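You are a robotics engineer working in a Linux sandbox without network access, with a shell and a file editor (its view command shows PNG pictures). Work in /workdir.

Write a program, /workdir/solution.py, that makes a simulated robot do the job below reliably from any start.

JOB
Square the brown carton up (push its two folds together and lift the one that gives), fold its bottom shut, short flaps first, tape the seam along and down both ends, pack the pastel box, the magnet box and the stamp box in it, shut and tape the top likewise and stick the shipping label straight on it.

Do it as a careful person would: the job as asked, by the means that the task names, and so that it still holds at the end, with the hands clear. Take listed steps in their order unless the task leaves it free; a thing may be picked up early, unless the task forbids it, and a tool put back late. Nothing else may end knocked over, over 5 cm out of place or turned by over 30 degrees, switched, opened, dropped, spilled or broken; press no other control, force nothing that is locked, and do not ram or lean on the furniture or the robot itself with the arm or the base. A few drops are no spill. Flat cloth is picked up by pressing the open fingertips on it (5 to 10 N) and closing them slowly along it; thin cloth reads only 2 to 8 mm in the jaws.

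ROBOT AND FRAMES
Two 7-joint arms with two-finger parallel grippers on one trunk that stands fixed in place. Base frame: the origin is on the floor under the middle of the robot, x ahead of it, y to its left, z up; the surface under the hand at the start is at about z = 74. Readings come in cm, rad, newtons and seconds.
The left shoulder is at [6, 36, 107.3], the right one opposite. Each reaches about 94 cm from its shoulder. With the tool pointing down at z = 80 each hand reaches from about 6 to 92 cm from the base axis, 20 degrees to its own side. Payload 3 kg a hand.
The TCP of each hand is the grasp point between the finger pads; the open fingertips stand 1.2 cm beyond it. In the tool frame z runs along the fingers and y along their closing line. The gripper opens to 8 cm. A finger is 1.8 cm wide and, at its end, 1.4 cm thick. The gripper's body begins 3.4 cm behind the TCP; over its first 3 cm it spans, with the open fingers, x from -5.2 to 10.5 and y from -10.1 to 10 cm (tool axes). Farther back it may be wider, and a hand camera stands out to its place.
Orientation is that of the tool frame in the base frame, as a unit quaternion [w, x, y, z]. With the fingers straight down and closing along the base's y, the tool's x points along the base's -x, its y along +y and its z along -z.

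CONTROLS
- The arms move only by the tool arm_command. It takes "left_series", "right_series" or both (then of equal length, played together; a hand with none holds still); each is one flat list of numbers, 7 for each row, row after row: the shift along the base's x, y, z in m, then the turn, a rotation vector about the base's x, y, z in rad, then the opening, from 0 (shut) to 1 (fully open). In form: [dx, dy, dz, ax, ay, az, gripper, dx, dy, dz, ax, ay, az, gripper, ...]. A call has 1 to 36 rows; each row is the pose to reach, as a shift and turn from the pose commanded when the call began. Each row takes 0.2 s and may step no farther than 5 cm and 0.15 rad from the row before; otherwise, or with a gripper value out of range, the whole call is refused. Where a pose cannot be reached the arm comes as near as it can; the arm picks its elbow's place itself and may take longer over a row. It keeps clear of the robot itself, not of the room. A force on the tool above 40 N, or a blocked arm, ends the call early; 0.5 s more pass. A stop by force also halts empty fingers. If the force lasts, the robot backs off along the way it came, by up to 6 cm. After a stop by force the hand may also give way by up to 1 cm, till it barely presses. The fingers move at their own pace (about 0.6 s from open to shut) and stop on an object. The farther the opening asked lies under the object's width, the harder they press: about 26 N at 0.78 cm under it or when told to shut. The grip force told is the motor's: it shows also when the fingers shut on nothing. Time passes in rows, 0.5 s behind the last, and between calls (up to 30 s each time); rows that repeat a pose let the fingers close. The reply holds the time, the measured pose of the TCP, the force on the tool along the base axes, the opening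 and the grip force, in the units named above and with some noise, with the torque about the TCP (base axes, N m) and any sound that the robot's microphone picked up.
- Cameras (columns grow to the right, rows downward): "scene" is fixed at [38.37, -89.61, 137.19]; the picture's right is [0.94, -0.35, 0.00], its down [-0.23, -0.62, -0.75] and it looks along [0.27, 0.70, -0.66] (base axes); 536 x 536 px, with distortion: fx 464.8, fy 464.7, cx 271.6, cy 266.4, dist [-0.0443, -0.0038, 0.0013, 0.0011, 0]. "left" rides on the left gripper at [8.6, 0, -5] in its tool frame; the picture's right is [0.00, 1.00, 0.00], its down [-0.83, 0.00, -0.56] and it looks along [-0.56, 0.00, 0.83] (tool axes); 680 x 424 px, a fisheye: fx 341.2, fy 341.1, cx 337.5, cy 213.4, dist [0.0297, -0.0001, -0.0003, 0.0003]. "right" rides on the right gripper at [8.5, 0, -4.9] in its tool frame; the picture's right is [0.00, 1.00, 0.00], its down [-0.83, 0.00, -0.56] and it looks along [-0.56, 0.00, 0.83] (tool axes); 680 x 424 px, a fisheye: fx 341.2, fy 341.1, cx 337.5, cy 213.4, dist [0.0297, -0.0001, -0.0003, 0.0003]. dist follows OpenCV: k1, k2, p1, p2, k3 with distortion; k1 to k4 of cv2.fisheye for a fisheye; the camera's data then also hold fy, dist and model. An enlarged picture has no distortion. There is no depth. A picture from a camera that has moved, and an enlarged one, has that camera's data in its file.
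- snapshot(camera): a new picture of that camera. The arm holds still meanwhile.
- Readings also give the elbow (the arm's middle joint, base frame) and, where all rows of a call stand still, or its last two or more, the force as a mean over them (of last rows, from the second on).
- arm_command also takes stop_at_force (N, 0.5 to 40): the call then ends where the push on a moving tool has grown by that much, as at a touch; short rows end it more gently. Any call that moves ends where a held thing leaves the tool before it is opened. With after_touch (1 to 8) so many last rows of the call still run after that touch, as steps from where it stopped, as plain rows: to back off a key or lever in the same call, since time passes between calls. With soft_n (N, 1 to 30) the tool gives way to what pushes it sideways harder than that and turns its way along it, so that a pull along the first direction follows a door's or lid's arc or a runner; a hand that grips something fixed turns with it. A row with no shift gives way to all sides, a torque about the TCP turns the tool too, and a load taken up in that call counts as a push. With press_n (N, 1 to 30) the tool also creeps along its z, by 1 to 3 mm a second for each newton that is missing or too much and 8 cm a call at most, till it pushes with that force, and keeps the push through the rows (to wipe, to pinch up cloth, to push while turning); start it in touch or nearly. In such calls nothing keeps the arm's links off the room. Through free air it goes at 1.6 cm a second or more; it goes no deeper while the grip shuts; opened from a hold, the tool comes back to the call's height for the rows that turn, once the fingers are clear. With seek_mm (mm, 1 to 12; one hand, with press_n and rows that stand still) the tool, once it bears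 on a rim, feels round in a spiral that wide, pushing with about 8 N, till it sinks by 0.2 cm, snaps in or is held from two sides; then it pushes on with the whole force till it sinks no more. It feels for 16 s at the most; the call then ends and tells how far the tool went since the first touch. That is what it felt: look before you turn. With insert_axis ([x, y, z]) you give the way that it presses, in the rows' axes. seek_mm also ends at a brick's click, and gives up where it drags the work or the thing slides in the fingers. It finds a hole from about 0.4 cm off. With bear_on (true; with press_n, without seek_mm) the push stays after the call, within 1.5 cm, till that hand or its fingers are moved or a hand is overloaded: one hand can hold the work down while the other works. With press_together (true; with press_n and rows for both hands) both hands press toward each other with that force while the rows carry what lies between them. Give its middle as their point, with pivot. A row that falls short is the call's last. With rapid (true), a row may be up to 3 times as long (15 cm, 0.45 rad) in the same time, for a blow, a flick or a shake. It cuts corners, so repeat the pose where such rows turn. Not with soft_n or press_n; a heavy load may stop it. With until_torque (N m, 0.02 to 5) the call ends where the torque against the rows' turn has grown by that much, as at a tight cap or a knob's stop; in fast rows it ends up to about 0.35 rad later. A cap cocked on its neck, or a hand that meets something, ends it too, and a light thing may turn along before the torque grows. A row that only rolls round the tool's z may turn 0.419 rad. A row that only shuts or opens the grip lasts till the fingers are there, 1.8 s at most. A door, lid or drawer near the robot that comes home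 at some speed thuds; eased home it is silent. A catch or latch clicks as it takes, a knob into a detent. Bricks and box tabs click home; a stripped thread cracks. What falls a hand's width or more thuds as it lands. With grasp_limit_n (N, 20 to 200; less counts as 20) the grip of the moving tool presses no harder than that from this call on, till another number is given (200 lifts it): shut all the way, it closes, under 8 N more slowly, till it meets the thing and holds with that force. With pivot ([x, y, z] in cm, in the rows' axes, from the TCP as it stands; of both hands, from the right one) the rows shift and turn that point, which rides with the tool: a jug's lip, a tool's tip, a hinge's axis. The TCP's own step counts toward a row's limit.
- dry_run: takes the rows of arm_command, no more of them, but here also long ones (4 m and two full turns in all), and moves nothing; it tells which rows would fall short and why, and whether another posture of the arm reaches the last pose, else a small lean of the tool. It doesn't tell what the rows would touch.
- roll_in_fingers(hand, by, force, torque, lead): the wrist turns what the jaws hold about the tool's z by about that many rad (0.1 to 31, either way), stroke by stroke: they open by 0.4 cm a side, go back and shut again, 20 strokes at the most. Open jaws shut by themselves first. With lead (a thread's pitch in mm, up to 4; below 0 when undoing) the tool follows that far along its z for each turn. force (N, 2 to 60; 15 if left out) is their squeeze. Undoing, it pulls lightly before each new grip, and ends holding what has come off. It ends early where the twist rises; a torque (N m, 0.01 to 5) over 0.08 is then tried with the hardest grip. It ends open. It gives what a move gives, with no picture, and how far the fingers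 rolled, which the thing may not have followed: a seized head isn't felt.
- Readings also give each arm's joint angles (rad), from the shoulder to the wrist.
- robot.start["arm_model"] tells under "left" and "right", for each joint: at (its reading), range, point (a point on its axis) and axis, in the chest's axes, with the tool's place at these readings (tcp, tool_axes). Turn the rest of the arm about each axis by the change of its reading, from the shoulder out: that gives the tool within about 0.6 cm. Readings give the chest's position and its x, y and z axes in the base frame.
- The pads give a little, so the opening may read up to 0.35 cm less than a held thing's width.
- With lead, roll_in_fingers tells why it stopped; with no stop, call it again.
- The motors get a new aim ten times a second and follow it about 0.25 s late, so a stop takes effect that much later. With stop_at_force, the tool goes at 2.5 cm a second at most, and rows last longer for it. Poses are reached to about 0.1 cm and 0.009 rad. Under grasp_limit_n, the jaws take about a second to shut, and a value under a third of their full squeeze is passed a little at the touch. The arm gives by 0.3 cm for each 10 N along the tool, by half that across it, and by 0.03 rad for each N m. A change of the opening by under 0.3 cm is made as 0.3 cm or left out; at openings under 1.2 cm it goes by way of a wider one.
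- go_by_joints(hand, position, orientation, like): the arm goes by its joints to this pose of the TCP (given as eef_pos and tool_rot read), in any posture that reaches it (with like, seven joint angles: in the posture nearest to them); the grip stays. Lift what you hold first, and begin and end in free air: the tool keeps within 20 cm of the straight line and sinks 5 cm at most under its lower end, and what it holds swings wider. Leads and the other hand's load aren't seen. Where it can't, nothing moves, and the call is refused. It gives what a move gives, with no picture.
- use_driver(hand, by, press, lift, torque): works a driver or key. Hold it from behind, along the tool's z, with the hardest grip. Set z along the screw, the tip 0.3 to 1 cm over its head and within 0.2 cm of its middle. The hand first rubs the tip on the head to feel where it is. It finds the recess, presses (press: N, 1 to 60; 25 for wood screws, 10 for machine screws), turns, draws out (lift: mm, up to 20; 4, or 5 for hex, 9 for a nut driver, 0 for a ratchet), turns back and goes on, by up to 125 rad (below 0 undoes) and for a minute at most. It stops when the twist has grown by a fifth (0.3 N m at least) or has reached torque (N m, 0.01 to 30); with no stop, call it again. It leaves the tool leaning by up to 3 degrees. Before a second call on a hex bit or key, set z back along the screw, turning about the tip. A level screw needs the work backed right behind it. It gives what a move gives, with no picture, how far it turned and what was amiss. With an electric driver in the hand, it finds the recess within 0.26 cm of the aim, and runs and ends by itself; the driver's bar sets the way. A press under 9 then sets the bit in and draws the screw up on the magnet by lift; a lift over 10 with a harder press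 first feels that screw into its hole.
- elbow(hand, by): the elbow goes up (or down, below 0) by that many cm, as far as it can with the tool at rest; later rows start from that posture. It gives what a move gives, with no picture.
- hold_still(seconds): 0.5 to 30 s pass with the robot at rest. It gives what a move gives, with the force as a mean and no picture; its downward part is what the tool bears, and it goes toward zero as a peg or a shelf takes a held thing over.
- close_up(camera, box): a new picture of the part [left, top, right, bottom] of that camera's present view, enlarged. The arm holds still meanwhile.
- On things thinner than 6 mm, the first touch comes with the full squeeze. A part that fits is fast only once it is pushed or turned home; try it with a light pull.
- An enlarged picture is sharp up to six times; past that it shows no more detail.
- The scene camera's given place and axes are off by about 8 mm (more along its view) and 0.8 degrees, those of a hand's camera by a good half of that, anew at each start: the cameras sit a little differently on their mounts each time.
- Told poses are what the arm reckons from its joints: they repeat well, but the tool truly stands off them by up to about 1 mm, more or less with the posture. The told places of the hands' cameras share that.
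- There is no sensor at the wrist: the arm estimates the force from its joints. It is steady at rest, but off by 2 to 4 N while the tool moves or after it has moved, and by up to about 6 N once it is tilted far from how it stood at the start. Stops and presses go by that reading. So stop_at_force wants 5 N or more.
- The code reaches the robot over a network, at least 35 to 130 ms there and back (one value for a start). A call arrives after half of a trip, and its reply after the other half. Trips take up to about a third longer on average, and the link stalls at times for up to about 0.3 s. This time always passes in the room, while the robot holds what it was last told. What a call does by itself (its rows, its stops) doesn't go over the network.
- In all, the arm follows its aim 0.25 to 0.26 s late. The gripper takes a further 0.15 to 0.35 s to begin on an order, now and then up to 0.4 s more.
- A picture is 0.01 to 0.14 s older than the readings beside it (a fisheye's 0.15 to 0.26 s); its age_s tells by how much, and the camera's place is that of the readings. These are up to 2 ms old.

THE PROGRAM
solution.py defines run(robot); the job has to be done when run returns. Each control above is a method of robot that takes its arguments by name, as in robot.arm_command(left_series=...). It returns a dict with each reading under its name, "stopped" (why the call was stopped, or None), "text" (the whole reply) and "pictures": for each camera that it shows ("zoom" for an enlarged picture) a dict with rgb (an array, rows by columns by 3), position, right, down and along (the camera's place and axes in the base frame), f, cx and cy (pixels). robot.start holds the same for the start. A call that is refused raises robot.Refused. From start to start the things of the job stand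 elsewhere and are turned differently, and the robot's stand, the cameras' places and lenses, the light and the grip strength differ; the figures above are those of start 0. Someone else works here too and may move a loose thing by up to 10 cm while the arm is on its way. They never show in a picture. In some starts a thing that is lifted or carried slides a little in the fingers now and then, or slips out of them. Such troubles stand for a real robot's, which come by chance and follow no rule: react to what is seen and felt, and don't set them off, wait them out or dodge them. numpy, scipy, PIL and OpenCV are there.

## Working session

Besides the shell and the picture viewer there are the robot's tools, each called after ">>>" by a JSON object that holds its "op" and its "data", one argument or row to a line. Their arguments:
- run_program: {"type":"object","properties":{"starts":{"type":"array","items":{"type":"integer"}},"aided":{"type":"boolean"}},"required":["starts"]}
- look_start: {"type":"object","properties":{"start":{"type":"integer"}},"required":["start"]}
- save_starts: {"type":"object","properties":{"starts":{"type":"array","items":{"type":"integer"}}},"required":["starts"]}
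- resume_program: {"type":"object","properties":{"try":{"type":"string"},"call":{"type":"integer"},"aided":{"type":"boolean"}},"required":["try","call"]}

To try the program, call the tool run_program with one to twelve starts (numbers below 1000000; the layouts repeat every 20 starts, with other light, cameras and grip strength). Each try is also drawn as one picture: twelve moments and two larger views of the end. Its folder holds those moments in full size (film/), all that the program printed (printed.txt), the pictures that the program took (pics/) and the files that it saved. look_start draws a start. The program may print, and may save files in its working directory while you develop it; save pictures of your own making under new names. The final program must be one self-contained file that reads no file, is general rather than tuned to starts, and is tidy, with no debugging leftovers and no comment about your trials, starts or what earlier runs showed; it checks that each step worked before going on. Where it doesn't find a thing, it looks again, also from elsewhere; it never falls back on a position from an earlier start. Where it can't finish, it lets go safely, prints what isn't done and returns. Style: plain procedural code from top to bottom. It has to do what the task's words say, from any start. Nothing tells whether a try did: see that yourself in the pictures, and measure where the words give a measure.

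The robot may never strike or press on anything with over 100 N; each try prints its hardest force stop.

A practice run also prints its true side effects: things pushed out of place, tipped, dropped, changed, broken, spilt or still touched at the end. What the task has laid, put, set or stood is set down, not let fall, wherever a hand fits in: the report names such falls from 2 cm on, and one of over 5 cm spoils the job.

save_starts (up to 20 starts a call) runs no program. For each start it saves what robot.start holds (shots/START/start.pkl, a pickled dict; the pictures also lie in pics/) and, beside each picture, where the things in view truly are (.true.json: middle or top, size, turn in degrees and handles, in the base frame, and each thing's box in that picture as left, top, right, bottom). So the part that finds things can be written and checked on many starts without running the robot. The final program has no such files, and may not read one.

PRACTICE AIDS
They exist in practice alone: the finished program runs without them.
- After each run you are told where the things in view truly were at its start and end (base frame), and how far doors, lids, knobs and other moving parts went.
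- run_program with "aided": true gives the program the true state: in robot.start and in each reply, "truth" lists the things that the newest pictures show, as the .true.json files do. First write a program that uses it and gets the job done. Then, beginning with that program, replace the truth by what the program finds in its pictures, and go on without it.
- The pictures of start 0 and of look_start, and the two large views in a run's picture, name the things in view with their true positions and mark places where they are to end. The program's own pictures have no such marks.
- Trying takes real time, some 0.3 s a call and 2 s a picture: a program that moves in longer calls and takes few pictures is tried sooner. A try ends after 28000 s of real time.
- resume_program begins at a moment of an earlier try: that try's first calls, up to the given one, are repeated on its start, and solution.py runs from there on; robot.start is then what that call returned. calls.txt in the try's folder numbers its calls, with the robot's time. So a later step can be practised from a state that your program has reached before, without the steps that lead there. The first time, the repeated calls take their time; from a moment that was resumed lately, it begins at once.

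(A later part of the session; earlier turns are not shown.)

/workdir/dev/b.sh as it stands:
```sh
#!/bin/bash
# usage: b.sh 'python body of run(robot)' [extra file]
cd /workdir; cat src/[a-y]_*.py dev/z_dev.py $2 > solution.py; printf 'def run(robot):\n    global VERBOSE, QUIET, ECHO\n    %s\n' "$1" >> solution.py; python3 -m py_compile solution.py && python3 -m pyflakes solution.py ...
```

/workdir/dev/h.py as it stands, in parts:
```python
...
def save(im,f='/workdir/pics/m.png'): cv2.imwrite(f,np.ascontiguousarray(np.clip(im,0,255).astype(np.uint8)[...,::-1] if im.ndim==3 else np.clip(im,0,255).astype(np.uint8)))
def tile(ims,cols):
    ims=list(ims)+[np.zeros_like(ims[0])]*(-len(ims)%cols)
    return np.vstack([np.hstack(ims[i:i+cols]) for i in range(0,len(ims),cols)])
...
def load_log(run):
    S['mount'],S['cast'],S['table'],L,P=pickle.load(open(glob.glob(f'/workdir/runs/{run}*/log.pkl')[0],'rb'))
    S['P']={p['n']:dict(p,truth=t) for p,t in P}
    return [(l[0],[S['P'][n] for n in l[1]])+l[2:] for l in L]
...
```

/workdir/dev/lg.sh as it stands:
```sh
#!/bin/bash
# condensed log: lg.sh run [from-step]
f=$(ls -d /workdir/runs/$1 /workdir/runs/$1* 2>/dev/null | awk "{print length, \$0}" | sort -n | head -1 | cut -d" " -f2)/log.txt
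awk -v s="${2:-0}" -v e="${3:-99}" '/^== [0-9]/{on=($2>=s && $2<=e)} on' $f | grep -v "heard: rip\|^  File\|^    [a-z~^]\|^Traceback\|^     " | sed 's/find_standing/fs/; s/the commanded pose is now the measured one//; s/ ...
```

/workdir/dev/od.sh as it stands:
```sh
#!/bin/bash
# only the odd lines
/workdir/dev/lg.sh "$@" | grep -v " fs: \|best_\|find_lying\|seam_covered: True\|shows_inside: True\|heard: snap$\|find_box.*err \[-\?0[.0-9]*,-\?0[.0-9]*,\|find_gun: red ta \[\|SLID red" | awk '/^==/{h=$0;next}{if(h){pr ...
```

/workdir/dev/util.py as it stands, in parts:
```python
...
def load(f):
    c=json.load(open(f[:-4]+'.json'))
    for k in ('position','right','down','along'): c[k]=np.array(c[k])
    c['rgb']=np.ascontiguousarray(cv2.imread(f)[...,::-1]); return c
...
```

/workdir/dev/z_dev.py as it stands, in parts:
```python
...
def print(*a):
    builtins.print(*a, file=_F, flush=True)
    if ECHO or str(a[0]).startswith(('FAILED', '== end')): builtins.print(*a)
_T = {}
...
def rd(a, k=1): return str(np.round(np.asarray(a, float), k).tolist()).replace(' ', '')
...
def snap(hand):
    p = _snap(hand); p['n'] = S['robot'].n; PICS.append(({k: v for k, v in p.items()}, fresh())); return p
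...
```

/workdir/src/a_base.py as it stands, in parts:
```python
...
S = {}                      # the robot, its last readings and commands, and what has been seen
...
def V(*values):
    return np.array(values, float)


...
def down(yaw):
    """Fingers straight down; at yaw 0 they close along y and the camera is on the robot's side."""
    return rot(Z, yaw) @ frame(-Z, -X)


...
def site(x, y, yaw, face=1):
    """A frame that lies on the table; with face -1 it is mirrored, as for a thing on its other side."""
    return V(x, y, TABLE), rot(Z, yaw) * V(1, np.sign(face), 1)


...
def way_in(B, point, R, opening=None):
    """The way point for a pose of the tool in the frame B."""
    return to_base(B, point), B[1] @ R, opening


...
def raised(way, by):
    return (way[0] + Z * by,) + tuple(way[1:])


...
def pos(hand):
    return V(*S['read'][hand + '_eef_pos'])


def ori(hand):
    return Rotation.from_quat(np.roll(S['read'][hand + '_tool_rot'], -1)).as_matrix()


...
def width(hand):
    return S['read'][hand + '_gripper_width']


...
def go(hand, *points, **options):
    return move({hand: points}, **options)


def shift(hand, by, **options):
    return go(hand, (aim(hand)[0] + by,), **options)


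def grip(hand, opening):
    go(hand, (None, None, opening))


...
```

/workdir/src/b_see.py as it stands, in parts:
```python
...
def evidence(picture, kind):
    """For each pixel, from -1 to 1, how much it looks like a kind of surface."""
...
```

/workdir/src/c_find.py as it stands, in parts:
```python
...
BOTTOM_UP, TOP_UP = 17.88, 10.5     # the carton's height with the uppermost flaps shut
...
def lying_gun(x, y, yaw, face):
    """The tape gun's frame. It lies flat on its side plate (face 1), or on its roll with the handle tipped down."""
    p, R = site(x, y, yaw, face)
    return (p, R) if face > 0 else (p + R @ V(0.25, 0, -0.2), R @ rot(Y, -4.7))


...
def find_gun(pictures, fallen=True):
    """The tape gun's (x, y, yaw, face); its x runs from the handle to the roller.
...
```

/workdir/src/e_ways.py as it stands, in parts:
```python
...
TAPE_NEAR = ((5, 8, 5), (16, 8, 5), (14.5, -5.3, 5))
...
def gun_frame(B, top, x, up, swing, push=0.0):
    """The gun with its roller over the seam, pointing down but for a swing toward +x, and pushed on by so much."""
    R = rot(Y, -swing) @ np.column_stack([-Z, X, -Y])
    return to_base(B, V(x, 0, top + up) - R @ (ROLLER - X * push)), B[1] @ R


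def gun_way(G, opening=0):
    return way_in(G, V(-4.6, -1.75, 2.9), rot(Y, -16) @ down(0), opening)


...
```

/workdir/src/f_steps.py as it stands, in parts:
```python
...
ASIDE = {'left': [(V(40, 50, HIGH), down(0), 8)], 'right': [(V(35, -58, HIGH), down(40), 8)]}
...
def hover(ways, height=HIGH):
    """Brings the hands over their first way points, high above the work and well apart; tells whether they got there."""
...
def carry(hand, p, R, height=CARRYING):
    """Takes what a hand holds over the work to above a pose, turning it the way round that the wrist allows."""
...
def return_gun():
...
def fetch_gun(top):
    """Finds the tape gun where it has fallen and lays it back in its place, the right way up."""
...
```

```bash
cd /workdir; W=200 dev/lg.sh 097_start313 5 5 | tail -32; echo ---309; W=190 dev/od.sh 097_start309 | grep -v "^      " | head -30; echo ---319; W=190 dev/od.sh 097_start319 | grep -v "^      " | head -40
```

```text
== 5 tape_bottom at call 115 t=202
  #115 best_slide: [61,-22,16]
  #132 fs: [60.9,-21.8,16.6][90,0,1,90,90] fill 0.98 err [0,0,0.4] b:1,1,94,96 t:0,0,?,? th89,
  #153 find_gun: red ta [67.9,-50.3,9.9,1]
   #158 SLID red tape g [-3.8,1.7,3.2]>[-3.2,1.7,3.8] yaw 10 tilt 13
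   #163 SLID red tape g [-3.2,1.7,3.8]>[-3,2.1,3.8] yaw 71 tilt 102
   #168 SLID red tape g [-3,2.1,3.8]>[-3.6,1.7,3.7] yaw 74 tilt 98
   #178 SLID red tape g [-3.6,1.7,3.7]>[-3.4,2.9,3.3] yaw 46 tilt 105
  #193 find_gun: red tape gun NOT FOUND
  #199 find_gun: red tape gun NOT FOUND
  #207 find_gun: red tape gun NOT FOUND
  #213 find_gun: red tape gun NOT FOUND
FAILED at call 213 tape_bottom>seal>fetch_gun>search>need <run_path>.Failed: the tape gun was not found 
<run_path>.Slipped: the tape gun slipped out of the fingers

During handling of the above exception, another exception occurred:

    S['gun'] = search(find_gun, 'the tape gun')
<run_path>.Failed: the tape gun was not found

---309
== 0 survey at call 0 t=0
  #23 find_label: shippi [63.8,10.7,-7.5] err [0,-0,-0.5] z81.5 tilt0
== 1 open_carton at call 23 t=26
  #30 find_box: magnet [41.5,8.8,79.5] err [-0.2,-4.6,-0.5] z75.6 tilt0
  #60 find_box: magnet [42.2,4.5,84.2] err [0.5,-8.8,4.2] z75.6 tilt0
== 5 tape_bottom at call 162 t=271
  #252 tape_shows: True
  #258 tape_shows: True
  #260 tape_shows: True
== 7 open_top at call 301 t=512
   #333 MOVED pastel box [40.9,2.9,75.3]>[35.6,-5.6,75.3] yaw 172>172 tilt 0
   #349 MOVED stamp box [52.5,6.2,75.8]>[52.5,5.7,75.8] yaw -83>-83 tilt 0
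   #349 arm_co L[52.6,5.3,78.9]F[-1,2,3]w1.6 stopped in row 4 (left hand): the force on the tool passed its limit at 40 N 
== 8 pack at call 386 t=662
   #403 SLID pastel box [-0.2,0.1,0.8]>[-0.5,-0.1,1.9] yaw -38 tilt 1
  #437 find_box: stamp  [53.3,4.7,13.5] err [0.8,-1.1,-83.5] z75.8 tilt0
   #445 arm_co L[52.5,5.6,78.5]F[1,1,0]w6.6 stopped in row 1 (left hand): the force on the tool passed its limit at 40 N 
   #462 MOVED stamp box [52.5,5.7,75.8]>[47,5.4,75.8] yaw -83>-83 tilt 0
== 10 tape_top at call 533 t=919
   #541 MOVED pastel box [54.3,-23.4,75.7]>[54.1,-23.8,75.7] yaw -38>-70 tilt 0
   #541 MOVED magnet box [54.2,-23.5,78.6]>[54,-23.8,78.6] yaw -38>-70 tilt 0
   #541 MOVED stamp box [54.2,-23.5,82]>[54,-23.8,82] yaw 143>111 tilt 0
  #623 tape_shows: True
  #629 tape_shows: True
  #631 tape_shows: True
== 11 stick_label at call 631 t=1079
   #640 MOVED pastel box [54.1,-23.8,75.7]>[54,-23.9,75.6] yaw -70>-90 tilt 0
   #640 MOVED magnet box [54,-23.8,78.6]>[53.9,-23.9,78.5] yaw -70>-90 tilt 0
   #640 MOVED stamp box [54,-23.8,82]>[53.9,-23.9,81.9] yaw 111>91 tilt 0
  #653 find_label: shippi [63.9,10.6,-6.8] err [0.1,-0.1,0.2] z81.5 tilt0
---319
== 0 survey at call 0 t=0
  #23 find_label: shippi [77.3,8.8,-7.1] err [-0.1,-0.2,-0.1] z81.5 tilt0
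== 5 tape_bottom at call 175 t=294
  #267 tape_shows: True
  #273 tape_shows: True
  #275 tape_shows: True
== 7 open_top at call 315 t=523
   #325 arm_co L[51,-18.1,107.3]F[1,0,0]w8.0R[68.8,-31.7,108.9]F[-2,-1,-1]w8 left hand OOR: row 4 (row 4: joint 5, 6 at its end ; short by 1.7 cm and 0 rad)
   #347 MOVED magnet box [53.3,-1.8,75.6]>[54.2,2.8,75.6] yaw 17>17 tilt 0
   #357 REFUSED go_by_joints it found no way there; nothing moved
   #357 REFUSED go_by_joints it found no way there; nothing moved
   #364 MOVED stamp box [80,-11.5,75.8]>[80.2,-21,75.8] yaw 124>125 tilt 0
   #400 arm_co L[66.4,-16.2,100.1]F[0,0,-2]w8.0R[55.2,-33.4,102.1]F[0,0,-2]w8 left hand OOR: row 1 (row 1: the arm is stretched; short by 2.1 cm and 0 rad)
== 8 pack at call 408 t=674
   #424 SLID pastel box [-0.2,-0,0.9]>[-0.5,0,1.9] yaw -35 tilt 0
   #466 MOVED pastel box [61.2,-25.2,75.7]>[63.7,-20.3,75.7] yaw -35>7 tilt 0
   #466 MOVED magnet box [61.3,-25.2,78.6]>[63.7,-20.2,78.6] yaw 145>-173 tilt 0
   #467 arm_co R[77.2,-7.1,82.6]F[-1,-1,0]w1.6 right hand OOR: row 2 (row 2: the arm would meet the other arm; short by 2 cm and 0 rad)
   #468 arm_co R[77.2,-7.1,82.6]F[-1,-1,0]w1.6 right hand OOR: row 1 (row 1: the arm would meet the other arm; short by 4 cm and 0 rad)
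   #471 MOVED pastel box [63.7,-20.3,75.7]>[57,-26.2,75.7] yaw 7>8 tilt 0
   #471 MOVED magnet box [63.7,-20.2,78.6]>[56.7,-26.2,78.6] yaw -173>-172 tilt 0
  #476 find_box: stamp box NOT FOUND
  #482 find_box: stamp box NOT FOUND
  #490 find_box: stamp box NOT FOUND
   #503 MOVED stamp box [80.2,-21,75.8]>[79.6,-17.4,75.8] yaw 125>124 tilt 0
   #503 arm_co R[78.6,-14.7,78.8]F[-1,0,3]w1.6 stopped in row 9 (right hand): the force on the tool passed its limit at 40 N 
  #512 find_box: stamp box NOT FOUND
  #518 find_box: stamp box NOT FOUND
  #526 find_box: stamp box NOT FOUND
   #539 MOVED stamp box [79.6,-17.4,75.8]>[78.2,-9.7,75.8] yaw 124>125 tilt 0
   #549 REFUSED go_by_joints it found no way there; nothing moved
   #549 REFUSED go_by_joints it found no way there; nothing moved
   #555 MOVED pastel box [57,-26.2,75.7]>[56.4,-26.7,75.7] yaw 8>9 tilt 0
   #555 MOVED magnet box [56.7,-26.2,78.6]>[56.2,-26.7,78.6] yaw -172>-171 tilt 0
   #556 MOVED pastel box [56.4,-26.7,75.7]>[56,-27,75.7] yaw 9>10 tilt 0
   #556 MOVED magnet box [56.2,-26.7,78.6]>[55.7,-27,78.6] yaw -171>-170 tilt 0
   #558 MOVED stamp box [78.2,-9.7,75.8]>[77.4,-6.9,75.8] yaw 125>125 tilt 0
  #595 find_box: stamp  [56,-25,19.2] err [0.4,1.8,9.2] z82 tilt0
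== 9 fold_top at call 595 t=978
   #616 REFUSED go_by_joints it found no way there; nothing moved
```

```bash
cd /workdir; grep -n "roller\|SLID\|heard" runs/097_start313/log.txt | cut -c1-175 | tail -32; cd dev; cat > t3.py <<'E'
from h import *
L=load_log('097_start313')
ns=[n for n in S['P'] if n>180]; print(ns)
save(tile([cv2.resize(S['P'][n]['rgb'],(453,283)) for n in ns if S['P'][n]['hand']=='right']+[cv2.resize(cv2.imread(sorted(glob.glob('/workdir/runs/097_start313/film/*'))[k])[...,::-1],(453,283)) for k in (-2,-1)],3))
E
python3 t3.py
```

```text
27:   #158 SLID red tape g [-3.8,1.7,3.2]>[-3.2,1.7,3.8] yaw 10.0 tilt 13
28:      159 roller[5.1,-11.9,8] sw-5 F[1,-3,-5] M-0.12 g22 w2.20 FL[1,3,18] gun[-3.2,1.7,3.9] wall[0.4,7.2]0
29:      160 roller[14.6,0,-5.3] sw-5 F[4,-1,-6] M0.17 g22 w2.20 FL[1,4,19] gun[-3.1,1.8,3.9] wall[0.4,7.2]0
30:      161 roller[12.4,0,-5.3] sw-7 F[4,-3,-6] M-0.76 g22 w2.22 FL[1,4,19] gun[-3.1,1.8,3.8] wall[0.4,7.2]0
31:      162 roller[12.2,0.1,-5.2] sw-6 F[5,-1,-7] M-0.76 g23 w2.24 FL[0,4,19] gun[-3.1,1.9,3.9] wall[0.4,7.2]0
32:   #163 SLID red tape g [-3.2,1.7,3.8]>[-3.0,2.1,3.8] yaw 71.0 tilt 102
33:      163 roller[11,0.1,-5.2] sw-3 F[5,-2,-6] M-0.92 g22 w2.38 FL[-0,4,19] gun[-3,2.1,3.8] wall[0.4,7.2]0
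34:      164 roller[11,0.1,-4.4] sw-3 F[7,-2,-6] M-0.88 g22 w2.38 FL[1,2,18] gun[-3,2.2,3.8] wall[0.4,7.2]0
35:      165 roller[10.9,0.1,-3.3] sw-2 F[5,-2,-6] M-0.76 g22 w2.38 FL[0,3,18] gun[-3.1,2.2,3.8] wall[0.4,7.2]0
36:      166 roller[10.7,0.1,-2.2] sw-1 F[5,-2,-6] M-0.74 g22 w2.42 FL[0,3,18] gun[-3,2.3,3.8] wall[0.4,7.2]0
37:      167 roller[10.3,0,-0.5] sw-0 F[4,-2,-4] M-0.59 g22 w2.44 FL[0,4,19] gun[-3.1,2.2,3.7] wall[0.4,7.2]0
38:   #168 SLID red tape g [-3.0,2.1,3.8]>[-3.6,1.7,3.7] yaw 74.0 tilt 98
39:      168 roller[11.1,-0,2.7] sw-5 F[1,-2,-6] M0.10 g22 w2.20 FL[0,4,19] gun[-3.6,1.7,3.7] wall[0.3,7.2]0
40:      169 roller[10.1,-0,2.6] sw-5 F[3,-4,-4] M0.15 g22 w2.20 FL[0,4,19] gun[-3.5,1.7,3.8] wall[0.3,7.2]0
41:      170 roller[10.1,-0.1,2.4] sw-5 F[1,-3,-5] M0.12 g22 w2.20 FL[0,4,19] gun[-3.5,1.7,3.7] wall[0.3,7.2]0
42:      171 roller[10.2,0,2] sw-5 F[1,-3,-6] M-0.01 g22 w2.20 FL[0,4,19] gun[-3.6,1.7,3.7] wall[0.3,7.2]0
43:      172 roller[10.2,-0.1,1.7] sw-5 F[2,-2,-6] M-0.01 g22 w2.20 FL[0,4,19] gun[-3.6,1.7,3.7] wall[0.3,7.2]0
44:      173 roller[10.2,-0.1,1.4] sw-5 F[1,-1,-6] M-0.12 g22 w2.20 FL[0,4,19] gun[-3.6,1.8,3.7] wall[0.3,7.2]0
45:      174 roller[10.2,0,1.2] sw-5 F[2,-0,-4] M-0.17 g22 w2.20 FL[0,4,19] gun[-3.6,1.8,3.7] wall[0.4,7.2]0
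46:      175 roller[10.2,0,1.1] sw-5 F[3,-2,4] M-0.01 g22 w2.20 FL[1,3,18] gun[-3.6,1.7,3.8] wall[0.4,7.2]0
47:      176 roller[8.6,0.2,1.1] sw-5 F[2,-1,3] M-0.20 g22 w2.20 FL[1,3,19] gun[-3.6,1.7,3.8] wall[0.3,7.2]0
48:      177 roller[4.2,0.2,1.1] sw-5 F[4,-3,4] M-0.05 g22 w2.20 FL[1,4,18] gun[-3.6,1.7,3.7] wall[0.3,7.2]0
49:   #178 SLID red tape g [-3.6,1.7,3.7]>[-3.4,2.9,3.3] yaw 46.0 tilt 105
50:      183 roller[1.1,0.1,0.7] sw-5 F[2,-1,-1] M-0.06 g18 w0.00 FL[-1,2,8] wall[0.4,7.3]0 heard: thud
[191, 193, 197, 199, 205, 207, 211, 213]
```

View /workdir/pics/m.png

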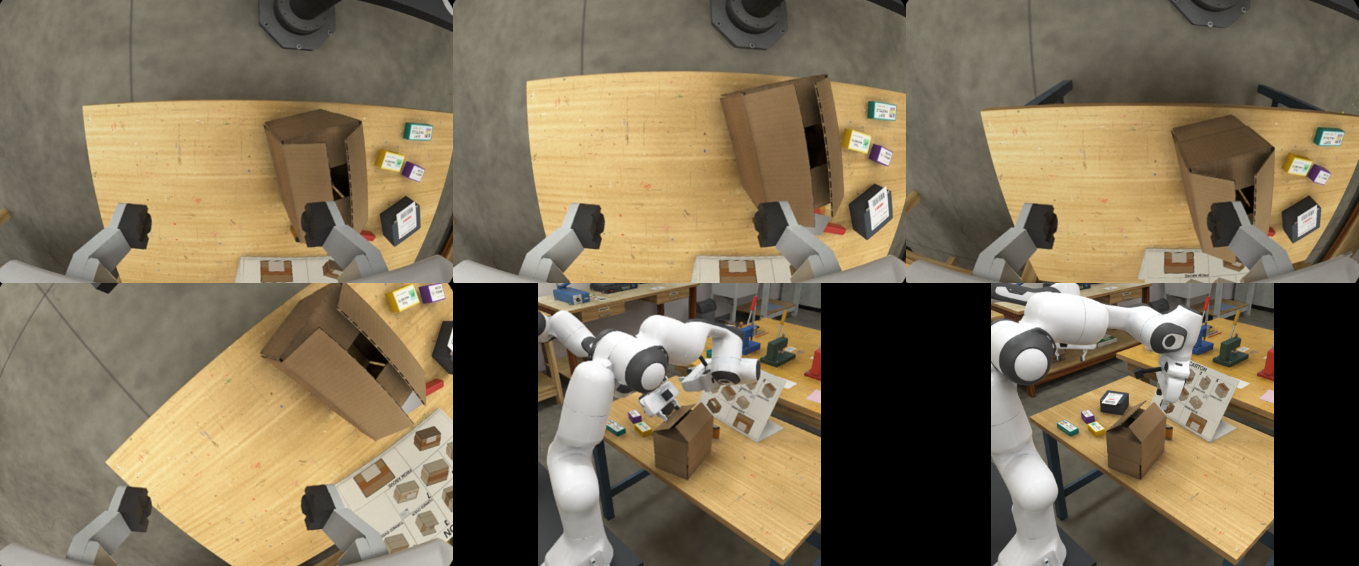

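```bash
cd /workdir; sed -n 124,138p src/e_ways.py; sed -n 170,198p src/e_ways.py; sed -n 175,186p runs/097_start313/calls.txt; sed -n '/^def take_gun/,/^def turn_gun/p' src/f_steps.py | tail -14; for r in runs/097*; do echo -n "$r: "; grep -A1 "roller\[4\.[0-9],\|roller\[3\.[0-9],\|roller\[4," $r/log.txt | grep -c SLID; done; grep -h -A2 "roller\[4\.[0-9],\|roller\[3\.[0-9],\|roller\[4," runs/097_start30[02]/log.txt | cut -c1-150 | head -20
```

```text
def press_way(B, top, x, y, up, yaw, lean=30, opening=8):
    """The left hand's fingertips on or over the shut flaps."""
    return tips_at(B, V(x, y, top + up + FINGER * sin(lean)), rot(Z, yaw) @ sideways(1, lean), opening)


def hold_way(B, top, aside, up):
    """One fingertip on each long flap, toward the end that is taped last."""
    return press_way(B, top, -5, aside, up, 45)


def steady_way(B, top, up):
    """Both fingertips beside the tape's way."""
    return press_way(B, top, 2, 6, up, 0, 45)



ROLLER, HUB = V(14.1, -5.0, 2.9), V(3.65, 0.85, 5.45)       # in the tape gun's frame
# The roller's way: along the carton, over its top, and the gun's swing.
TAPE_NEAR = ((5, 8, 5), (16, 8, 5), (14.5, -5.3, 5))
TAPE_OVER = ((11.7, -0.4, 5), (11.6, 0.6, 5), (11.3, 1.3, 5), (11.1, 2.7, 5))
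TAPE_ROUND = ((-13.8, 1, 5), (-13.8, 0.6, 58), (-13.8, -1.6, 58), (-13.5, -1.6, 58))
TAPE_CUT = ((-13, -5.2, 58), (-13.5, -5.2, 22), (-18, -4.6, 22), (-18, 12, 22))


def gun_frame(B, top, x, up, swing, push=0.0):
    """The gun with its roller over the seam, pointing down but for a swing toward +x, and pushed on by so much."""
    R = rot(Y, -swing) @ np.column_stack([-Z, X, -Y])
    return to_base(B, V(x, 0, top + up) - R @ (ROLLER - X * push)), B[1] @ R


def gun_way(G, opening=0):
    return way_in(G, V(-4.6, -1.75, 2.9), rot(Y, -16) @ down(0), opening)


def end_ways(B, top):
    """Both hands where their cameras see the end walls."""
    return {'left': [way_in(B, V(21, 16, top + 17), rot(X, -10) @ down(-128), 8)],
            'right': [way_in(B, V(-19, -12, top + 17), down(32), 8)]}


def turning_way(x, y, yaw, face, opening=0):
    """A grip on the lying gun that suits both its faces and leaves the handle's end to the other hand."""
    G = lying_gun(x, y, yaw, face)
    return to_base(G, V(-5.8, -1.75, 3.2)), G[1] * V(1, face, 1) @ down(180), opening
175 298.7 s arm_command
176 300.0 s arm_command
177 301.8 s arm_command
178 304.8 s arm_command
179 306.0 s arm_command
180 306.8 s arm_command
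181 307.6 s arm_command
182 308.5 s arm_command
183 310.3 s arm_command
184 311.5 s arm_command
185 313.9 s arm_command
186 316.6 s go_by_joints
            continue
        go('right', raised(way, 12))
        if go('right', way, step=0.5, stop_at_force=8):
            grip('right', 0)
            if abs(width('right') - 2.15) < 0.4:
                shift('right', Z * 3, step=0.7)
                p, R, _ = gun_way(site(*S['gun rest']))
                carry('right', p, R if place[3] > 0 else down(90), height)
                return check_gun()
        grip('right', 5)
    raise Failed('the tape gun could not be taken')


def turn_gun():
runs/097_start211: 0
runs/097_start300: 0
runs/097_start302: 0
runs/097_start304: 0
runs/097_start307: 0
runs/097_start309: 0
runs/097_start312: 0
runs/097_start313: 1
runs/097_start314: 0
runs/097_start315: 0
runs/097_start317: 0
runs/097_start319: 0
      208 roller[4.1,-0,1.4] sw-5 F[2,-0,7] M-0.02 g35 w2.20 FL[1,1,17] gun[-4.7,1.7,1.2] wall[0.2,7.1]-0 heard: rip
      215 roller[-3.8,-0,1.4] sw-5 F[3,-0,7] M0.11 g35 w2.20 FL[-0,-1,20] gun[-4.6,1.7,1.2] wall[0.2,7.2]-0 heard: rip, rip
      216 roller[-10.3,0,1.4] sw-5 F[4,1,8] M0.14 g36 w2.20 FL[-1,-1,20] gun[-4.7,1.7,1.3] wall[0.2,7.3]-0 heard: rip
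--
      545 roller[4.2,-0.1,1.4] sw-5 F[3,1,8] M0.07 g35 w2.20 FL[1,2,19] gun[-4.8,1.7,1.2] wall[0,7.6]0 heard: rip
      552 roller[-3.8,-0,1.4] sw-5 F[2,1,10] M0.05 g35 w2.20 FL[-0,-2,22] gun[-4.8,1.7,1.2] wall[0.1,7.7]0 heard: rip, rip
      553 roller[-10.3,-0.1,1.4] sw-5 F[3,0,8] M0.00 g35 w2.20 FL[-0,-2,23] gun[-4.8,1.7,1.2] wall[0.1,7.7]0 heard: rip
--
      194 roller[4.1,0,1.4] sw-5 F[0,-3,4] M-0.04 g41 w2.19 FL[0,1,17] gun[-4.6,1.7,1.3] wall[0.2,7.3]0 heard: rip
      200 roller[-3.9,0,1.4] sw-5 F[2,-2,4] M0.07 g42 w2.19 FL[2,-0,23] gun[-4.6,1.8,1.4] wall[0.2,7.4]0 heard: rip, rip
      201 roller[-10.4,0,1.4] sw-5 F[2,-1,5] M-0.04 g41 w2.19 FL[2,-0,23] gun[-4.6,1.7,1.4] wall[0.2,7.4]0 heard: rip, rip
--
      553 roller[4.3,0.1,1.3] sw-6 F[0,-1,6] M0.07 g41 w2.19 FL[-1,5,20] gun[-4.6,1.8,1.2] wall[0.1,7.7]-1 heard: rip
      560 roller[-3.7,0,1.3] sw-6 F[2,-0,9] M-0.04 g41 w2.19 FL[1,-2,23] gun[-4.6,1.8,1.2] wall[0.1,7.7]-1 heard: rip, rip
      561 roller[-10.2,0,1.3] sw-6 F[-1,0,10] M-0.15 g41 w2.19 FL[1,-2,23] gun[-4.6,1.7,1.2] wall[0.1,7.7]-1 heard: rip, rip
```

```bash
cd /workdir; for r in runs/08[5-9]* runs/09[0-7]*; do [ -f $r/log.txt ] || continue; g=$(grep "roller\[5\|roller\[14\.[3-9]\|roller\[-10" $r/log.txt | sed 's/.* g\([0-9]*\) w.*gun\[\([^]]*\)\].*/g\1:\2/' | grep "^g" | awk -F'[:,]' '{a=atan2($4,-$2)*57.3; printf "%s/%.0f/%.1f ", $1, a, sqrt($2*$2+$4*$4)}'); b=$(grep -c "SLID [pms]" $r/log.txt); [ -n "$g" ] && echo "${r:5} b$b $g"; done | cut -c1-170
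```

```text
085_start108 b0 g21/16/5.6 
088_start100 b0 g26/18/4.6 g26/18/4.5 g26/17/4.8 g26/17/4.5 g26/18/4.5 g26/16/4.8 
088_start101 b2 g31/17/4.7 g31/18/4.6 g31/17/4.8 g31/15/4.9 g31/17/4.8 g31/16/4.7 g31/16/4.7 g31/16/4.8 g31/17/4.7 g31/17/4.8 
088_start102 b0 g33/16/4.7 g33/15/4.7 g33/16/4.8 g33/16/4.6 g33/16/4.8 g33/-11/4.9 g33/-11/4.9 g33/-11/4.9 g33/-11/4.9 g33/-13/4.8 g33/-7/4.8 g33/-8/4.9 g33/-8/4.9 g33/-8
088_start103 b0 g29/16/4.6 g28/16/4.6 g29/15/5.0 g29/16/4.8 g29/16/4.8 g29/15/4.9 g28/15/4.9 g29/-11/4.9 g28/-11/4.9 g30/-11/4.9 g28/-11/4.9 g29/-14/4.9 g29/-15/4.9 g29/-
088_start106 b0 g34/16/4.6 g34/16/4.6 g34/16/4.7 g34/16/4.6 g34/15/4.6 g34/15/4.7 g34/18/4.6 
088_start108 b0 g21/18/4.8 g21/18/4.8 g21/16/4.5 g21/14/4.4 g20/14/4.4 g21/14/4.4 g20/13/5.8 g20/13/5.8 g21/13/5.8 g21/13/5.8 g22/13/5.9 g21/13/5.9 g21/13/5.9 
088_start109 b0 g41/17/4.4 g41/17/4.5 g41/16/4.3 g41/18/4.3 g41/16/4.5 g41/16/4.5 g41/16/4.1 g41/16/4.1 g41/16/4.1 g41/16/4.1 g41/14/5.3 g41/14/5.3 g42/14/5.3 g41/14/5.3 
088_start111 b0 g42/17/4.4 g42/17/4.4 g42/17/4.4 g42/17/4.4 g42/17/4.4 g42/17/4.4 g42/17/4.4 g42/17/4.5 g42/17/4.4 g42/16/4.6 g42/16/4.6 g42/17/4.4 
088_start117 b0 g33/16/4.7 g33/16/4.7 g33/15/4.8 
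091_start108 b2 g21/22/4.8 g21/21/4.8 g21/17/5.3 g21/17/4.8 g22/17/4.8 g20/16/5.1 
091_start109 b2 g41/17/4.5 g41/17/4.5 g41/16/4.6 g41/17/4.5 g41/16/4.4 g41/17/4.5 
091_start116 b1 g40/17/4.9 g40/17/4.9 g40/17/4.9 g40/16/4.7 g40/16/4.8 g40/16/4.7 
091_start118 b1 g27/18/4.6 g27/16/4.6 g27/15/4.9 g27/17/4.7 g27/17/4.7 g27/16/5.0 
091_start120 b1 g43/19/4.6 g43/18/4.7 g43/17/4.7 g43/18/4.6 g43/18/4.6 g43/16/4.6 
091_start121 b1 g38/16/4.5 g38/16/4.4 g38/17/4.5 g38/17/4.5 g38/17/4.5 g38/16/4.6 
091_start122 b1 g30/17/4.4 g29/17/4.4 g30/16/4.7 g29/16/4.5 g29/16/4.5 g29/15/4.8 
091_start123 b1 g32/18/4.6 g31/19/4.6 g31/17/4.7 g31/16/4.7 g31/16/4.6 g30/16/4.8 
091_start126 b1 g43/16/4.8 g43/16/4.8 g43/15/4.7 g42/16/4.7 g43/16/4.7 g43/17/4.7 
091_start131 b1 g32/18/4.6 g32/16/4.6 g32/15/4.7 g32/16/4.6 g32/15/4.6 g32/15/4.8 
091_start137 b1 g39/18/4.5 g38/18/4.4 g39/18/4.6 g39/16/4.6 g39/17/4.5 g38/18/4.6 
095_start200 b1 g22/15/4.6 g22/16/4.6 g22/15/5.0 
095_start201 b2 g44/15/4.6 g44/16/4.5 g44/15/4.6 g44/15/4.3 g44/14/4.4 g44/14/4.4 
095_start202 b1 g30/15/4.7 g31/16/4.7 g30/15/4.9 
095_start203 b1 g37/17/4.7 g37/17/4.7 g37/17/4.9 g37/17/4.8 g37/17/4.8 g37/17/4.8 
095_start205 b1 g44/17/4.7 g44/17/4.8 g44/18/4.7 g44/16/4.6 g44/16/4.6 g44/16/4.7 
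095_start206 b1 g21/18/4.4 g21/18/4.5 g21/15/4.9 g21/20/4.5 g21/18/4.4 g21/18/4.7 
095_start207 b0 g24/16/4.6 g25/15/4.6 g25/15/4.8 
095_start208 b1 g30/17/4.7 g30/16/4.7 g30/17/4.9 g30/16/4.6 g30/16/4.6 g30/15/5.0 
095_start210 b1 g44/19/4.6 g44/19/4.6 g44/19/4.6 g44/16/4.6 g44/16/4.6 g44/16/4.7 
095_start211 b3 g34/16/4.4 g34/16/4.4 g34/16/4.4 
095_start216 b1 g37/16/4.4 g37/16/4.4 g37/16/4.5 g37/17/4.4 g37/17/4.4 g37/17/4.5 
095_start218 b1 g33/17/4.7 g34/17/4.7 g33/17/4.8 g33/19/4.6 g33/19/4.6 g33/18/4.6 
097_start211 b1 g34/16/4.4 g34/17/4.4 g34/16/4.5 g34/16/4.5 g34/16/4.4 g34/17/4.5 
097_start300 b1 g35/14/4.9 g35/15/4.8 g36/15/4.9 g35/15/4.9 g35/14/4.9 g35/14/4.9 
097_start302 b1 g41/16/4.8 g41/17/4.8 g41/17/4.8 g41/16/4.8 g41/16/4.8 g41/15/4.8 
097_start304 b1 g29/18/4.4 g29/18/4.5 g29/17/4.7 g29/16/4.4 g29/16/4.5 g28/16/4.8 
097_start307 b1 g36/17/4.5 g36/17/4.5 g36/17/4.5 g36/17/4.5 g36/18/4.5 g36/16/4.6 
097_start309 b1 g30/18/4.5 g31/17/4.5 g30/16/4.7 g31/17/4.5 g31/17/4.5 g31/16/4.7 
097_start312 b1 g26/17/4.5 g26/17/4.5 g26/16/4.7 g26/17/4.5 g26/17/4.5 g26/16/4.7 
097_start313 b0 g22/51/5.0 g22/52/5.0 
097_start314 b1 g38/17/4.5 g38/18/4.5 g38/18/4.6 g38/17/4.5 g38/16/4.5 g38/15/4.6 
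097_start315 b1 g40/17/4.8 g40/17/4.8 g40/17/4.9 g40/16/4.7 g40/17/4.7 g40/16/4.8 
097_start317 b1 g37/17/4.7 g37/17/4.7 g37/16/4.8 g37/16/4.7 g37/16/4.6 g37/16/4.7 
097_start319 b1 g41/17/4.8 g40/17/4.8 g41/16/4.8 g41/15/4.7 g41/16/4.7 g41/16/4.8 
```

```bash
cd /workdir; sed -n 18,27p runs/097_start313/log.txt | cut -c1-200; sed -n 152,160p runs/097_start313/calls.txt; sed -n 22,78p src/b_see.py; ls runs/093_start207/ ; cat runs/093_start207/printed.txt | cut -c1-300
```

```text
  #97 find_standing: [60.4,-22.5,60.1][90.0,-1.0,-1.0,-4.0,-3.0] fill 0.99 err [0.1,0.1,0.0] b:-0,0,-1,-1 t:?,?,0,-0 th92,
  #97 best_place: [60.0,-23.0,60.0]
== 4 fold_bottom at call 97 t=166
  #115 find_box: magnet [62.5,5.7,71.2] err [0.4,-0.1,-7.8] z75.6 tilt0
  #115 find_standing: [60.4,-22.2,60.6][90.0,2.0,1.0,90.0,90.0] fill 0.97 err [-0.0,0.2,0.0] b:-0,0,94,96 t:?,?,0,-0 th90,
== 5 tape_bottom at call 115 t=202
  #115 best_slide: [61.0,-22.0,16.0]
  #132 find_standing: [60.9,-21.8,16.6][90.0,0.0,1.0,90.0,90.0] fill 0.98 err [0.0,0.0,0.4] b:1,1,94,96 t:0,0,?,? th89,
  #153 find_gun: red ta [67.9,-50.3,9.9,1.0]
   #158 SLID red tape g [-3.8,1.7,3.2]>[-3.2,1.7,3.8] yaw 10.0 tilt 13
152 262.3 s hold_still
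153 262.4 s snapshot
154 264.6 s arm_command
155 270.1 s arm_command
156 271.8 s arm_command
157 273.4 s arm_command
158 275.6 s arm_command
159 280.1 s arm_command
160 283.9 s arm_command
                      rim[1][np.column_stack([i, i + 1, 14 - i, 15 - i])[:7]]])


def snap(hand):
    """A picture from a hand's camera, with the hand's pose at that moment."""
    wait(0.5)
    picture = dict(note(S['robot'].snapshot(camera=hand))['pictures'][hand])
    picture.update(hand=hand, tool=ori(hand), tcp=pos(hand), opening=width(hand))
    return picture


def camera_of(picture, mount=None):
    """The camera's place and axes, corrected for how it truly sits on its mount."""
    mount = S['mount'][picture['hand']] if mount is None else mount
    axes = np.column_stack([picture['right'], picture['down'], picture['along']])
    return picture['position'] + picture['tool'] @ mount[:3], axes @ turn_by(np.radians(mount[3:]))


def project(picture, points, camera=None):
    eye, axes = camera or camera_of(picture)
    d = (points - eye) @ axes
    r = np.hypot(d[..., 0], d[..., 1]) + 1e-9
    t = np.minimum(np.arctan2(r, d[..., 2]), 1.6)
    k1, k2, k3, k4 = picture['dist']
    scale = t * (1 + t * t * (k1 + t * t * (k2 + t * t * (k3 + t * t * k4)))) / r
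    return V(picture['cx'], picture['cy']) + V(picture['f'], picture['fy']) * d[..., :2] * scale[..., None]


def sample(picture, image, points):
    """The values of an image of the picture's size at a grid of points in the room."""
    uv = project(picture, points).astype(np.float32)
    return cv2.remap(image, uv[..., 0], uv[..., 1], cv2.INTER_LINEAR)


def silhouette(picture, faces, camera=None):
    t = np.linspace(0, 1, 6, endpoint=False)[:, None]
    rings = faces[:, :, None] * (1 - t) + np.roll(faces, -1, 1)[:, :, None] * t
    mask = np.zeros(picture['rgb'].shape[:2], np.uint8)
    for ring in project(picture, rings.reshape(len(faces), -1, 3), camera):
        cv2.fillPoly(mask, [np.round(ring * 16).astype(np.int32)], 1, shift=4)
    return mask


def free_view(picture):
    """1 where the hand's own fingers and the lens's rim do not hide the room."""
    if 'free' not in picture:
        w = picture['opening'] / 2
        parts = [block((-1.3, s * (w - 0.3), -1.5), (1.3, s * (w + 2.0), 1.6)) for s in (1, -1)]
        parts += [block((-1.5, s * (w - 0.3), -3.8), (1.5, s * (w + 3.2), -1.0)) for s in (1, -1)]
        parts += [block((-2.3, -10.5, -4.4), (2.3, 10.5, -3.2))]
        hidden = silhouette(picture, to_base((picture['tcp'], picture['tool']), np.vstack(parts)))
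        rows, cols = np.indices(hidden.shape)
        hidden[np.hypot(cols - picture['cx'], rows - picture['cy']) > 1.1 * picture['f']] = 1
        picture['free'] = (1 - hidden).astype(np.float32)
    return picture['free']


calls.txt
film
film.png
pics
printed.txt
solution.py
Stopped: the tape gun could not be taken. Not done: tape bottom, turn over, open top, pack, fold top, tape top, stick label.
```

```bash
cd /workdir/dev; cat > x.py <<'E'
def x1():
    def shot(tag):
        p=snap('right'); t=_T['red tape gun']; print(tag, p['n'], rd((V(*t['centre'])-pos('right'))@ori('right')), t['tilt'], width('right'), S['read']['right_grasp_force'])
    hover({'left':ASIDE['left']})
    B=site(60,-22,16)
    for up,back in ((0,0),(0,0),(0.7,0),(1.5,0)):
        hover({'right': [way_in(site(*S['gun'][:3]), X * -10, down(0), 5)]})
        S['gun']=place=find_gun([snap('right')]); G=lying_gun(*place)
        way=raised(gun_way(G,5),up)
        go('right', raised(way, 12)); go('right', way, step=0.5, stop_at_force=8); grip('right',0)
        shot(f'grasp{up}')
        shift('right', Z * 3, step=0.7)
        p, R, _ = gun_way(site(*S['gun rest'])); carry('right', p, R)
        shot('carried')
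        first = gun_way(gun_frame(B, BOTTOM_UP, *TAPE_NEAR[0]))
        go('right', (first[0] - B[1][:, 1] * 12, first[1]), step=2.5, turn=6)
        shot('swung')
        try: return_gun()
        except Slipped: print('slipped'); fetch_gun(1)
E
./b.sh 'dev_run(robot,[survey,x1],"097_start313",1,1)' dev/x.py; grep "^== 1 " ../runs/097_start313/log.txt
```

```text
== 1 open_carton at call 23 t=27
```

>>> {"op": "resume_program", "data": {
  "try": "097_start313",
  "call": 23,
  "aided": true
}}

```text
start 313: the program ran to its end; ended at 220 s after 112 calls; force stops 0; side effects: none; picture: runs/098_start313/film.png
truly, at the start (base frame, cm): brown carton middle [72.3, -10.7, 74.2], turned -87.0 degrees; pastel box middle [53.5, 16.7, 75.3], turned -91.0 degrees; brown carton inside top [67.9, -10.9, 81.8], turned -87.0 degrees; magnet box middle [62.1, 5.8, 75.6], turned -101.0 degrees; stamp box middle [66.2, 17.4, 75.8], turned 73.0 degrees; shipping label middle [80.3, 14.7, 81.5], turned -61.0 degrees; brown carton back bottom flap middle [64.1, -26.1, 75.1], turned to 0.0 degrees (shut 90.0, open 0.0); brown carton right bottom flap middle [64.7, -29.6, 74.4], turned to -0.0 degrees (shut 90.0, open 0.0); brown carton front bottom flap middle [63.5, -11.1, 74.2], turned to 0.0 degrees (shut 90.0, open 0.0); brown carton back wall middle [73.0, -25.7, 75.1], turned to 178.0 degrees (shut 90.0, open 0.0); brown carton left bottom flap middle [63.7, -7.6, 74.8], turned to 0.0 degrees (shut 90.0, open 0.0); brown carton right wall middle [73.1, -29.2, 74.4], turned to 2.0 degrees (shut 90.0, open 0.0); label feeder middle [82.6, 15.9, 77.7], turned -61.0 degrees; brown carton left wall middle [72.2, -7.2, 74.8], turned to 2.0 degrees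 (shut 90.0, open 0.0); brown carton back top flap middle [81.9, -25.3, 75.1], turned to 0.0 degrees (shut 90.0, open 0.0); brown carton right top flap middle [81.6, -28.8, 74.4], turned to -0.0 degrees (shut 90.0, open 0.0)
truly, at the end (base frame, cm): pastel box middle [53.5, 16.7, 75.3], turned -91.0 degrees; brown carton inside top [67.9, -10.9, 81.8], turned -87.0 degrees; magnet box middle [62.1, 5.8, 75.6], turned -101.0 degrees; stamp box middle [66.2, 17.4, 75.8], turned 73.0 degrees; shipping label middle [80.3, 14.7, 81.5], turned -61.0 degrees; red tape gun middle [67.8, -50.3, 76.9], turned 10.0 degrees; brown carton right bottom flap middle [64.7, -29.6, 74.4], turned to -0.0 degrees (shut 90.0, open 0.0); brown carton right wall middle [73.1, -29.2, 74.4], turned to 2.0 degrees (shut 90.0, open 0.0); brown carton back bottom flap middle [64.1, -26.1, 75.1], turned to 0.0 degrees (shut 90.0, open 0.0); brown carton back wall middle [73.0, -25.7, 75.1], turned to 178.0 degrees (shut 90.0, open 0.0); brown carton right top flap middle [81.6, -28.8, 74.4], turned to -0.0 degrees (shut 90.0, open 0.0); brown carton back top flap middle [81.9, -25.3, 75.1], turned to 0.0 degrees (shut 90.0, open 0.0); brown carton front bottom flap middle [63.5, -11.1, 74.2], turned to 0.0 degrees (shut 90.0, open 0.0)
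truly, parts that move: brown carton back bottom flap turns from 90 (shut) to 0 (open) degrees: 0 at the start, 0 to 0 on the way, 0 at the end; brown carton right bottom flap turns from 90 (shut) to 0 (open) degrees: -0 at the start, -0 to -0 on the way, -0 at the end; brown carton front bottom flap turns from 90 (shut) to 0 (open) degrees: 0 at the start, 0 to 0 on the way, 0 at the end; brown carton back wall turns from 90 (shut) to 0 (open) degrees: 178 at the start, 178 to 178 on the way, 178 at the end; brown carton left bottom flap turns from 90 (shut) to 0 (open) degrees: 0 at the start, 0 to 0 on the way, 0 at the end; brown carton right wall turns from 90 (shut) to 0 (open) degrees: 2 at the start, 2 to 2 on the way, 2 at the end; brown carton left wall turns from 90 (shut) to 0 (open) degrees: 2 at the start, 2 to 2 on the way, 2 at the end; brown carton back top flap turns from 90 (shut) to 0 (open) degrees: 0 at the start, 0 to 0 on the way, 0 at the end
== 1 x1 at call 23 t=27
  #29 find_gun: red ta [67.9,-50.3,10.1,1.0] err [0.0,0.3,0.1] z76.9 tilt0
grasp0 34 [-4.4,1.7,1.2] 0 2.2 22.4
carried 38 [-4.3,1.7,1.4] 3 2.2 21.7
swung 41 [-4.2,1.7,1.5] 92 2.2 22.3
  #49 find_gun: red ta [67.9,-49.9,10.4,1.0] err [0.1,0.3,-0.6] z76.9 tilt0
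grasp0 54 [-4.3,1.7,1.2] 0 2.2 21.9
carried 58 [-4.2,1.7,1.5] 4 2.2 21.7
swung 61 [-4.2,1.7,1.5] 94 2.2 22.3
  #69 find_gun: red ta [68.0,-50.0,10.4,1.0] err [0.1,0.4,0.4] z76.9 tilt0
grasp0.7 74 [-4.2,1.7,1.9] 0 2.2 22.0
   #75 SLID red tape g [-4.2,1.7,1.9]>[-3.4,1.6,4.0] yaw 10.0 tilt 3
   #76 SLID red tape g [-3.4,1.6,4.0]>[-2.3,1.7,5.0] yaw 10.0 tilt 19
carried 78 [-2.3,1.7,5.0] 19 2.18 22.2
   #79 SLID red tape g [-2.3,1.7,5.0]>[-3.5,1.6,4.0] yaw 22.0 tilt 90
swung 81 [-3.5,1.6,4.0] 90 2.18 22.3
   #82 MOVED red tape g [70.7,-28.4,114.5]>[65.2,-50.5,76.9] yaw 24>-16 tilt 0
   #82 arm_co R[63.7,-52.8,81.8]F[2,2,0]w0.0 stopped in row 27 (right hand): the held thing left the tool; the commanded pose is now the measured one
slipped
  #92 find_gun: red ta [65.2,-50.1,-15.8,1.0]
  #97 find_gun: red ta [65.4,-50.2,-15.6,1.0] err [0.2,0.3,0.4] z76.9 tilt0
  #116 find_gun: red ta [67.9,-49.8,10.8,1.0]
  #119 find_gun: red ta [67.9,-49.9,10.5,1.0] err [0.1,0.3,-0.5] z76.9 tilt0
grasp1.5 124 [-3.9,1.7,2.7] 0 2.2 21.9
   #125 SLID red tape g [-3.9,1.7,2.7]>[-3.4,1.8,3.3] yaw 11.0 tilt 9
carried 128 [-3.3,1.7,3.4] 11 2.2 21.6
swung 131 [-3.3,1.8,3.5] 101 2.2 22.1
   #132 SLID red tape g [-3.4,1.8,3.3]>[-3.8,1.8,2.9] yaw 10.0 tilt 1
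== end at call 135 t=220
```

```bash
cd /workdir/dev; cat > t3.py <<'E'
from h import *
L=load_log('098_start313')
S['cast']=pickle.load(open('/workdir/runs/097_start313/state2.pkl','rb'))['cast']
ns=[34,38,41,74,78,81,124,128,131]
ims=[]
for n in ns:
    p=S['P'][n]; r=evidence(p,'red')>0; im=p['rgb'].copy()
    c,_=cv2.findContours(r.astype(np.uint8),cv2.RETR_LIST,cv2.CHAIN_APPROX_NONE); cv2.drawContours(im,c,-1,(0,255,0),1)
    ims.append(cv2.resize(im,(453,283))); print(n,r.sum(),[int(r[k].sum()) for k in (5,60,120,180,240,300)])
save(tile(ims,3))
E
python3 t3.py
```

```text
34 79425 [347, 313, 266, 254, 206, 48]
38 101395 [426, 404, 372, 325, 258, 52]
41 103348 [432, 406, 375, 325, 253, 55]
74 58178 [256, 233, 209, 179, 145, 48]
78 83908 [417, 394, 335, 250, 161, 47]
81 35703 [168, 146, 128, 108, 89, 11]
124 47922 [211, 195, 176, 146, 118, 48]
128 90144 [420, 392, 341, 276, 200, 48]
131 91431 [428, 395, 343, 275, 199, 49]
```

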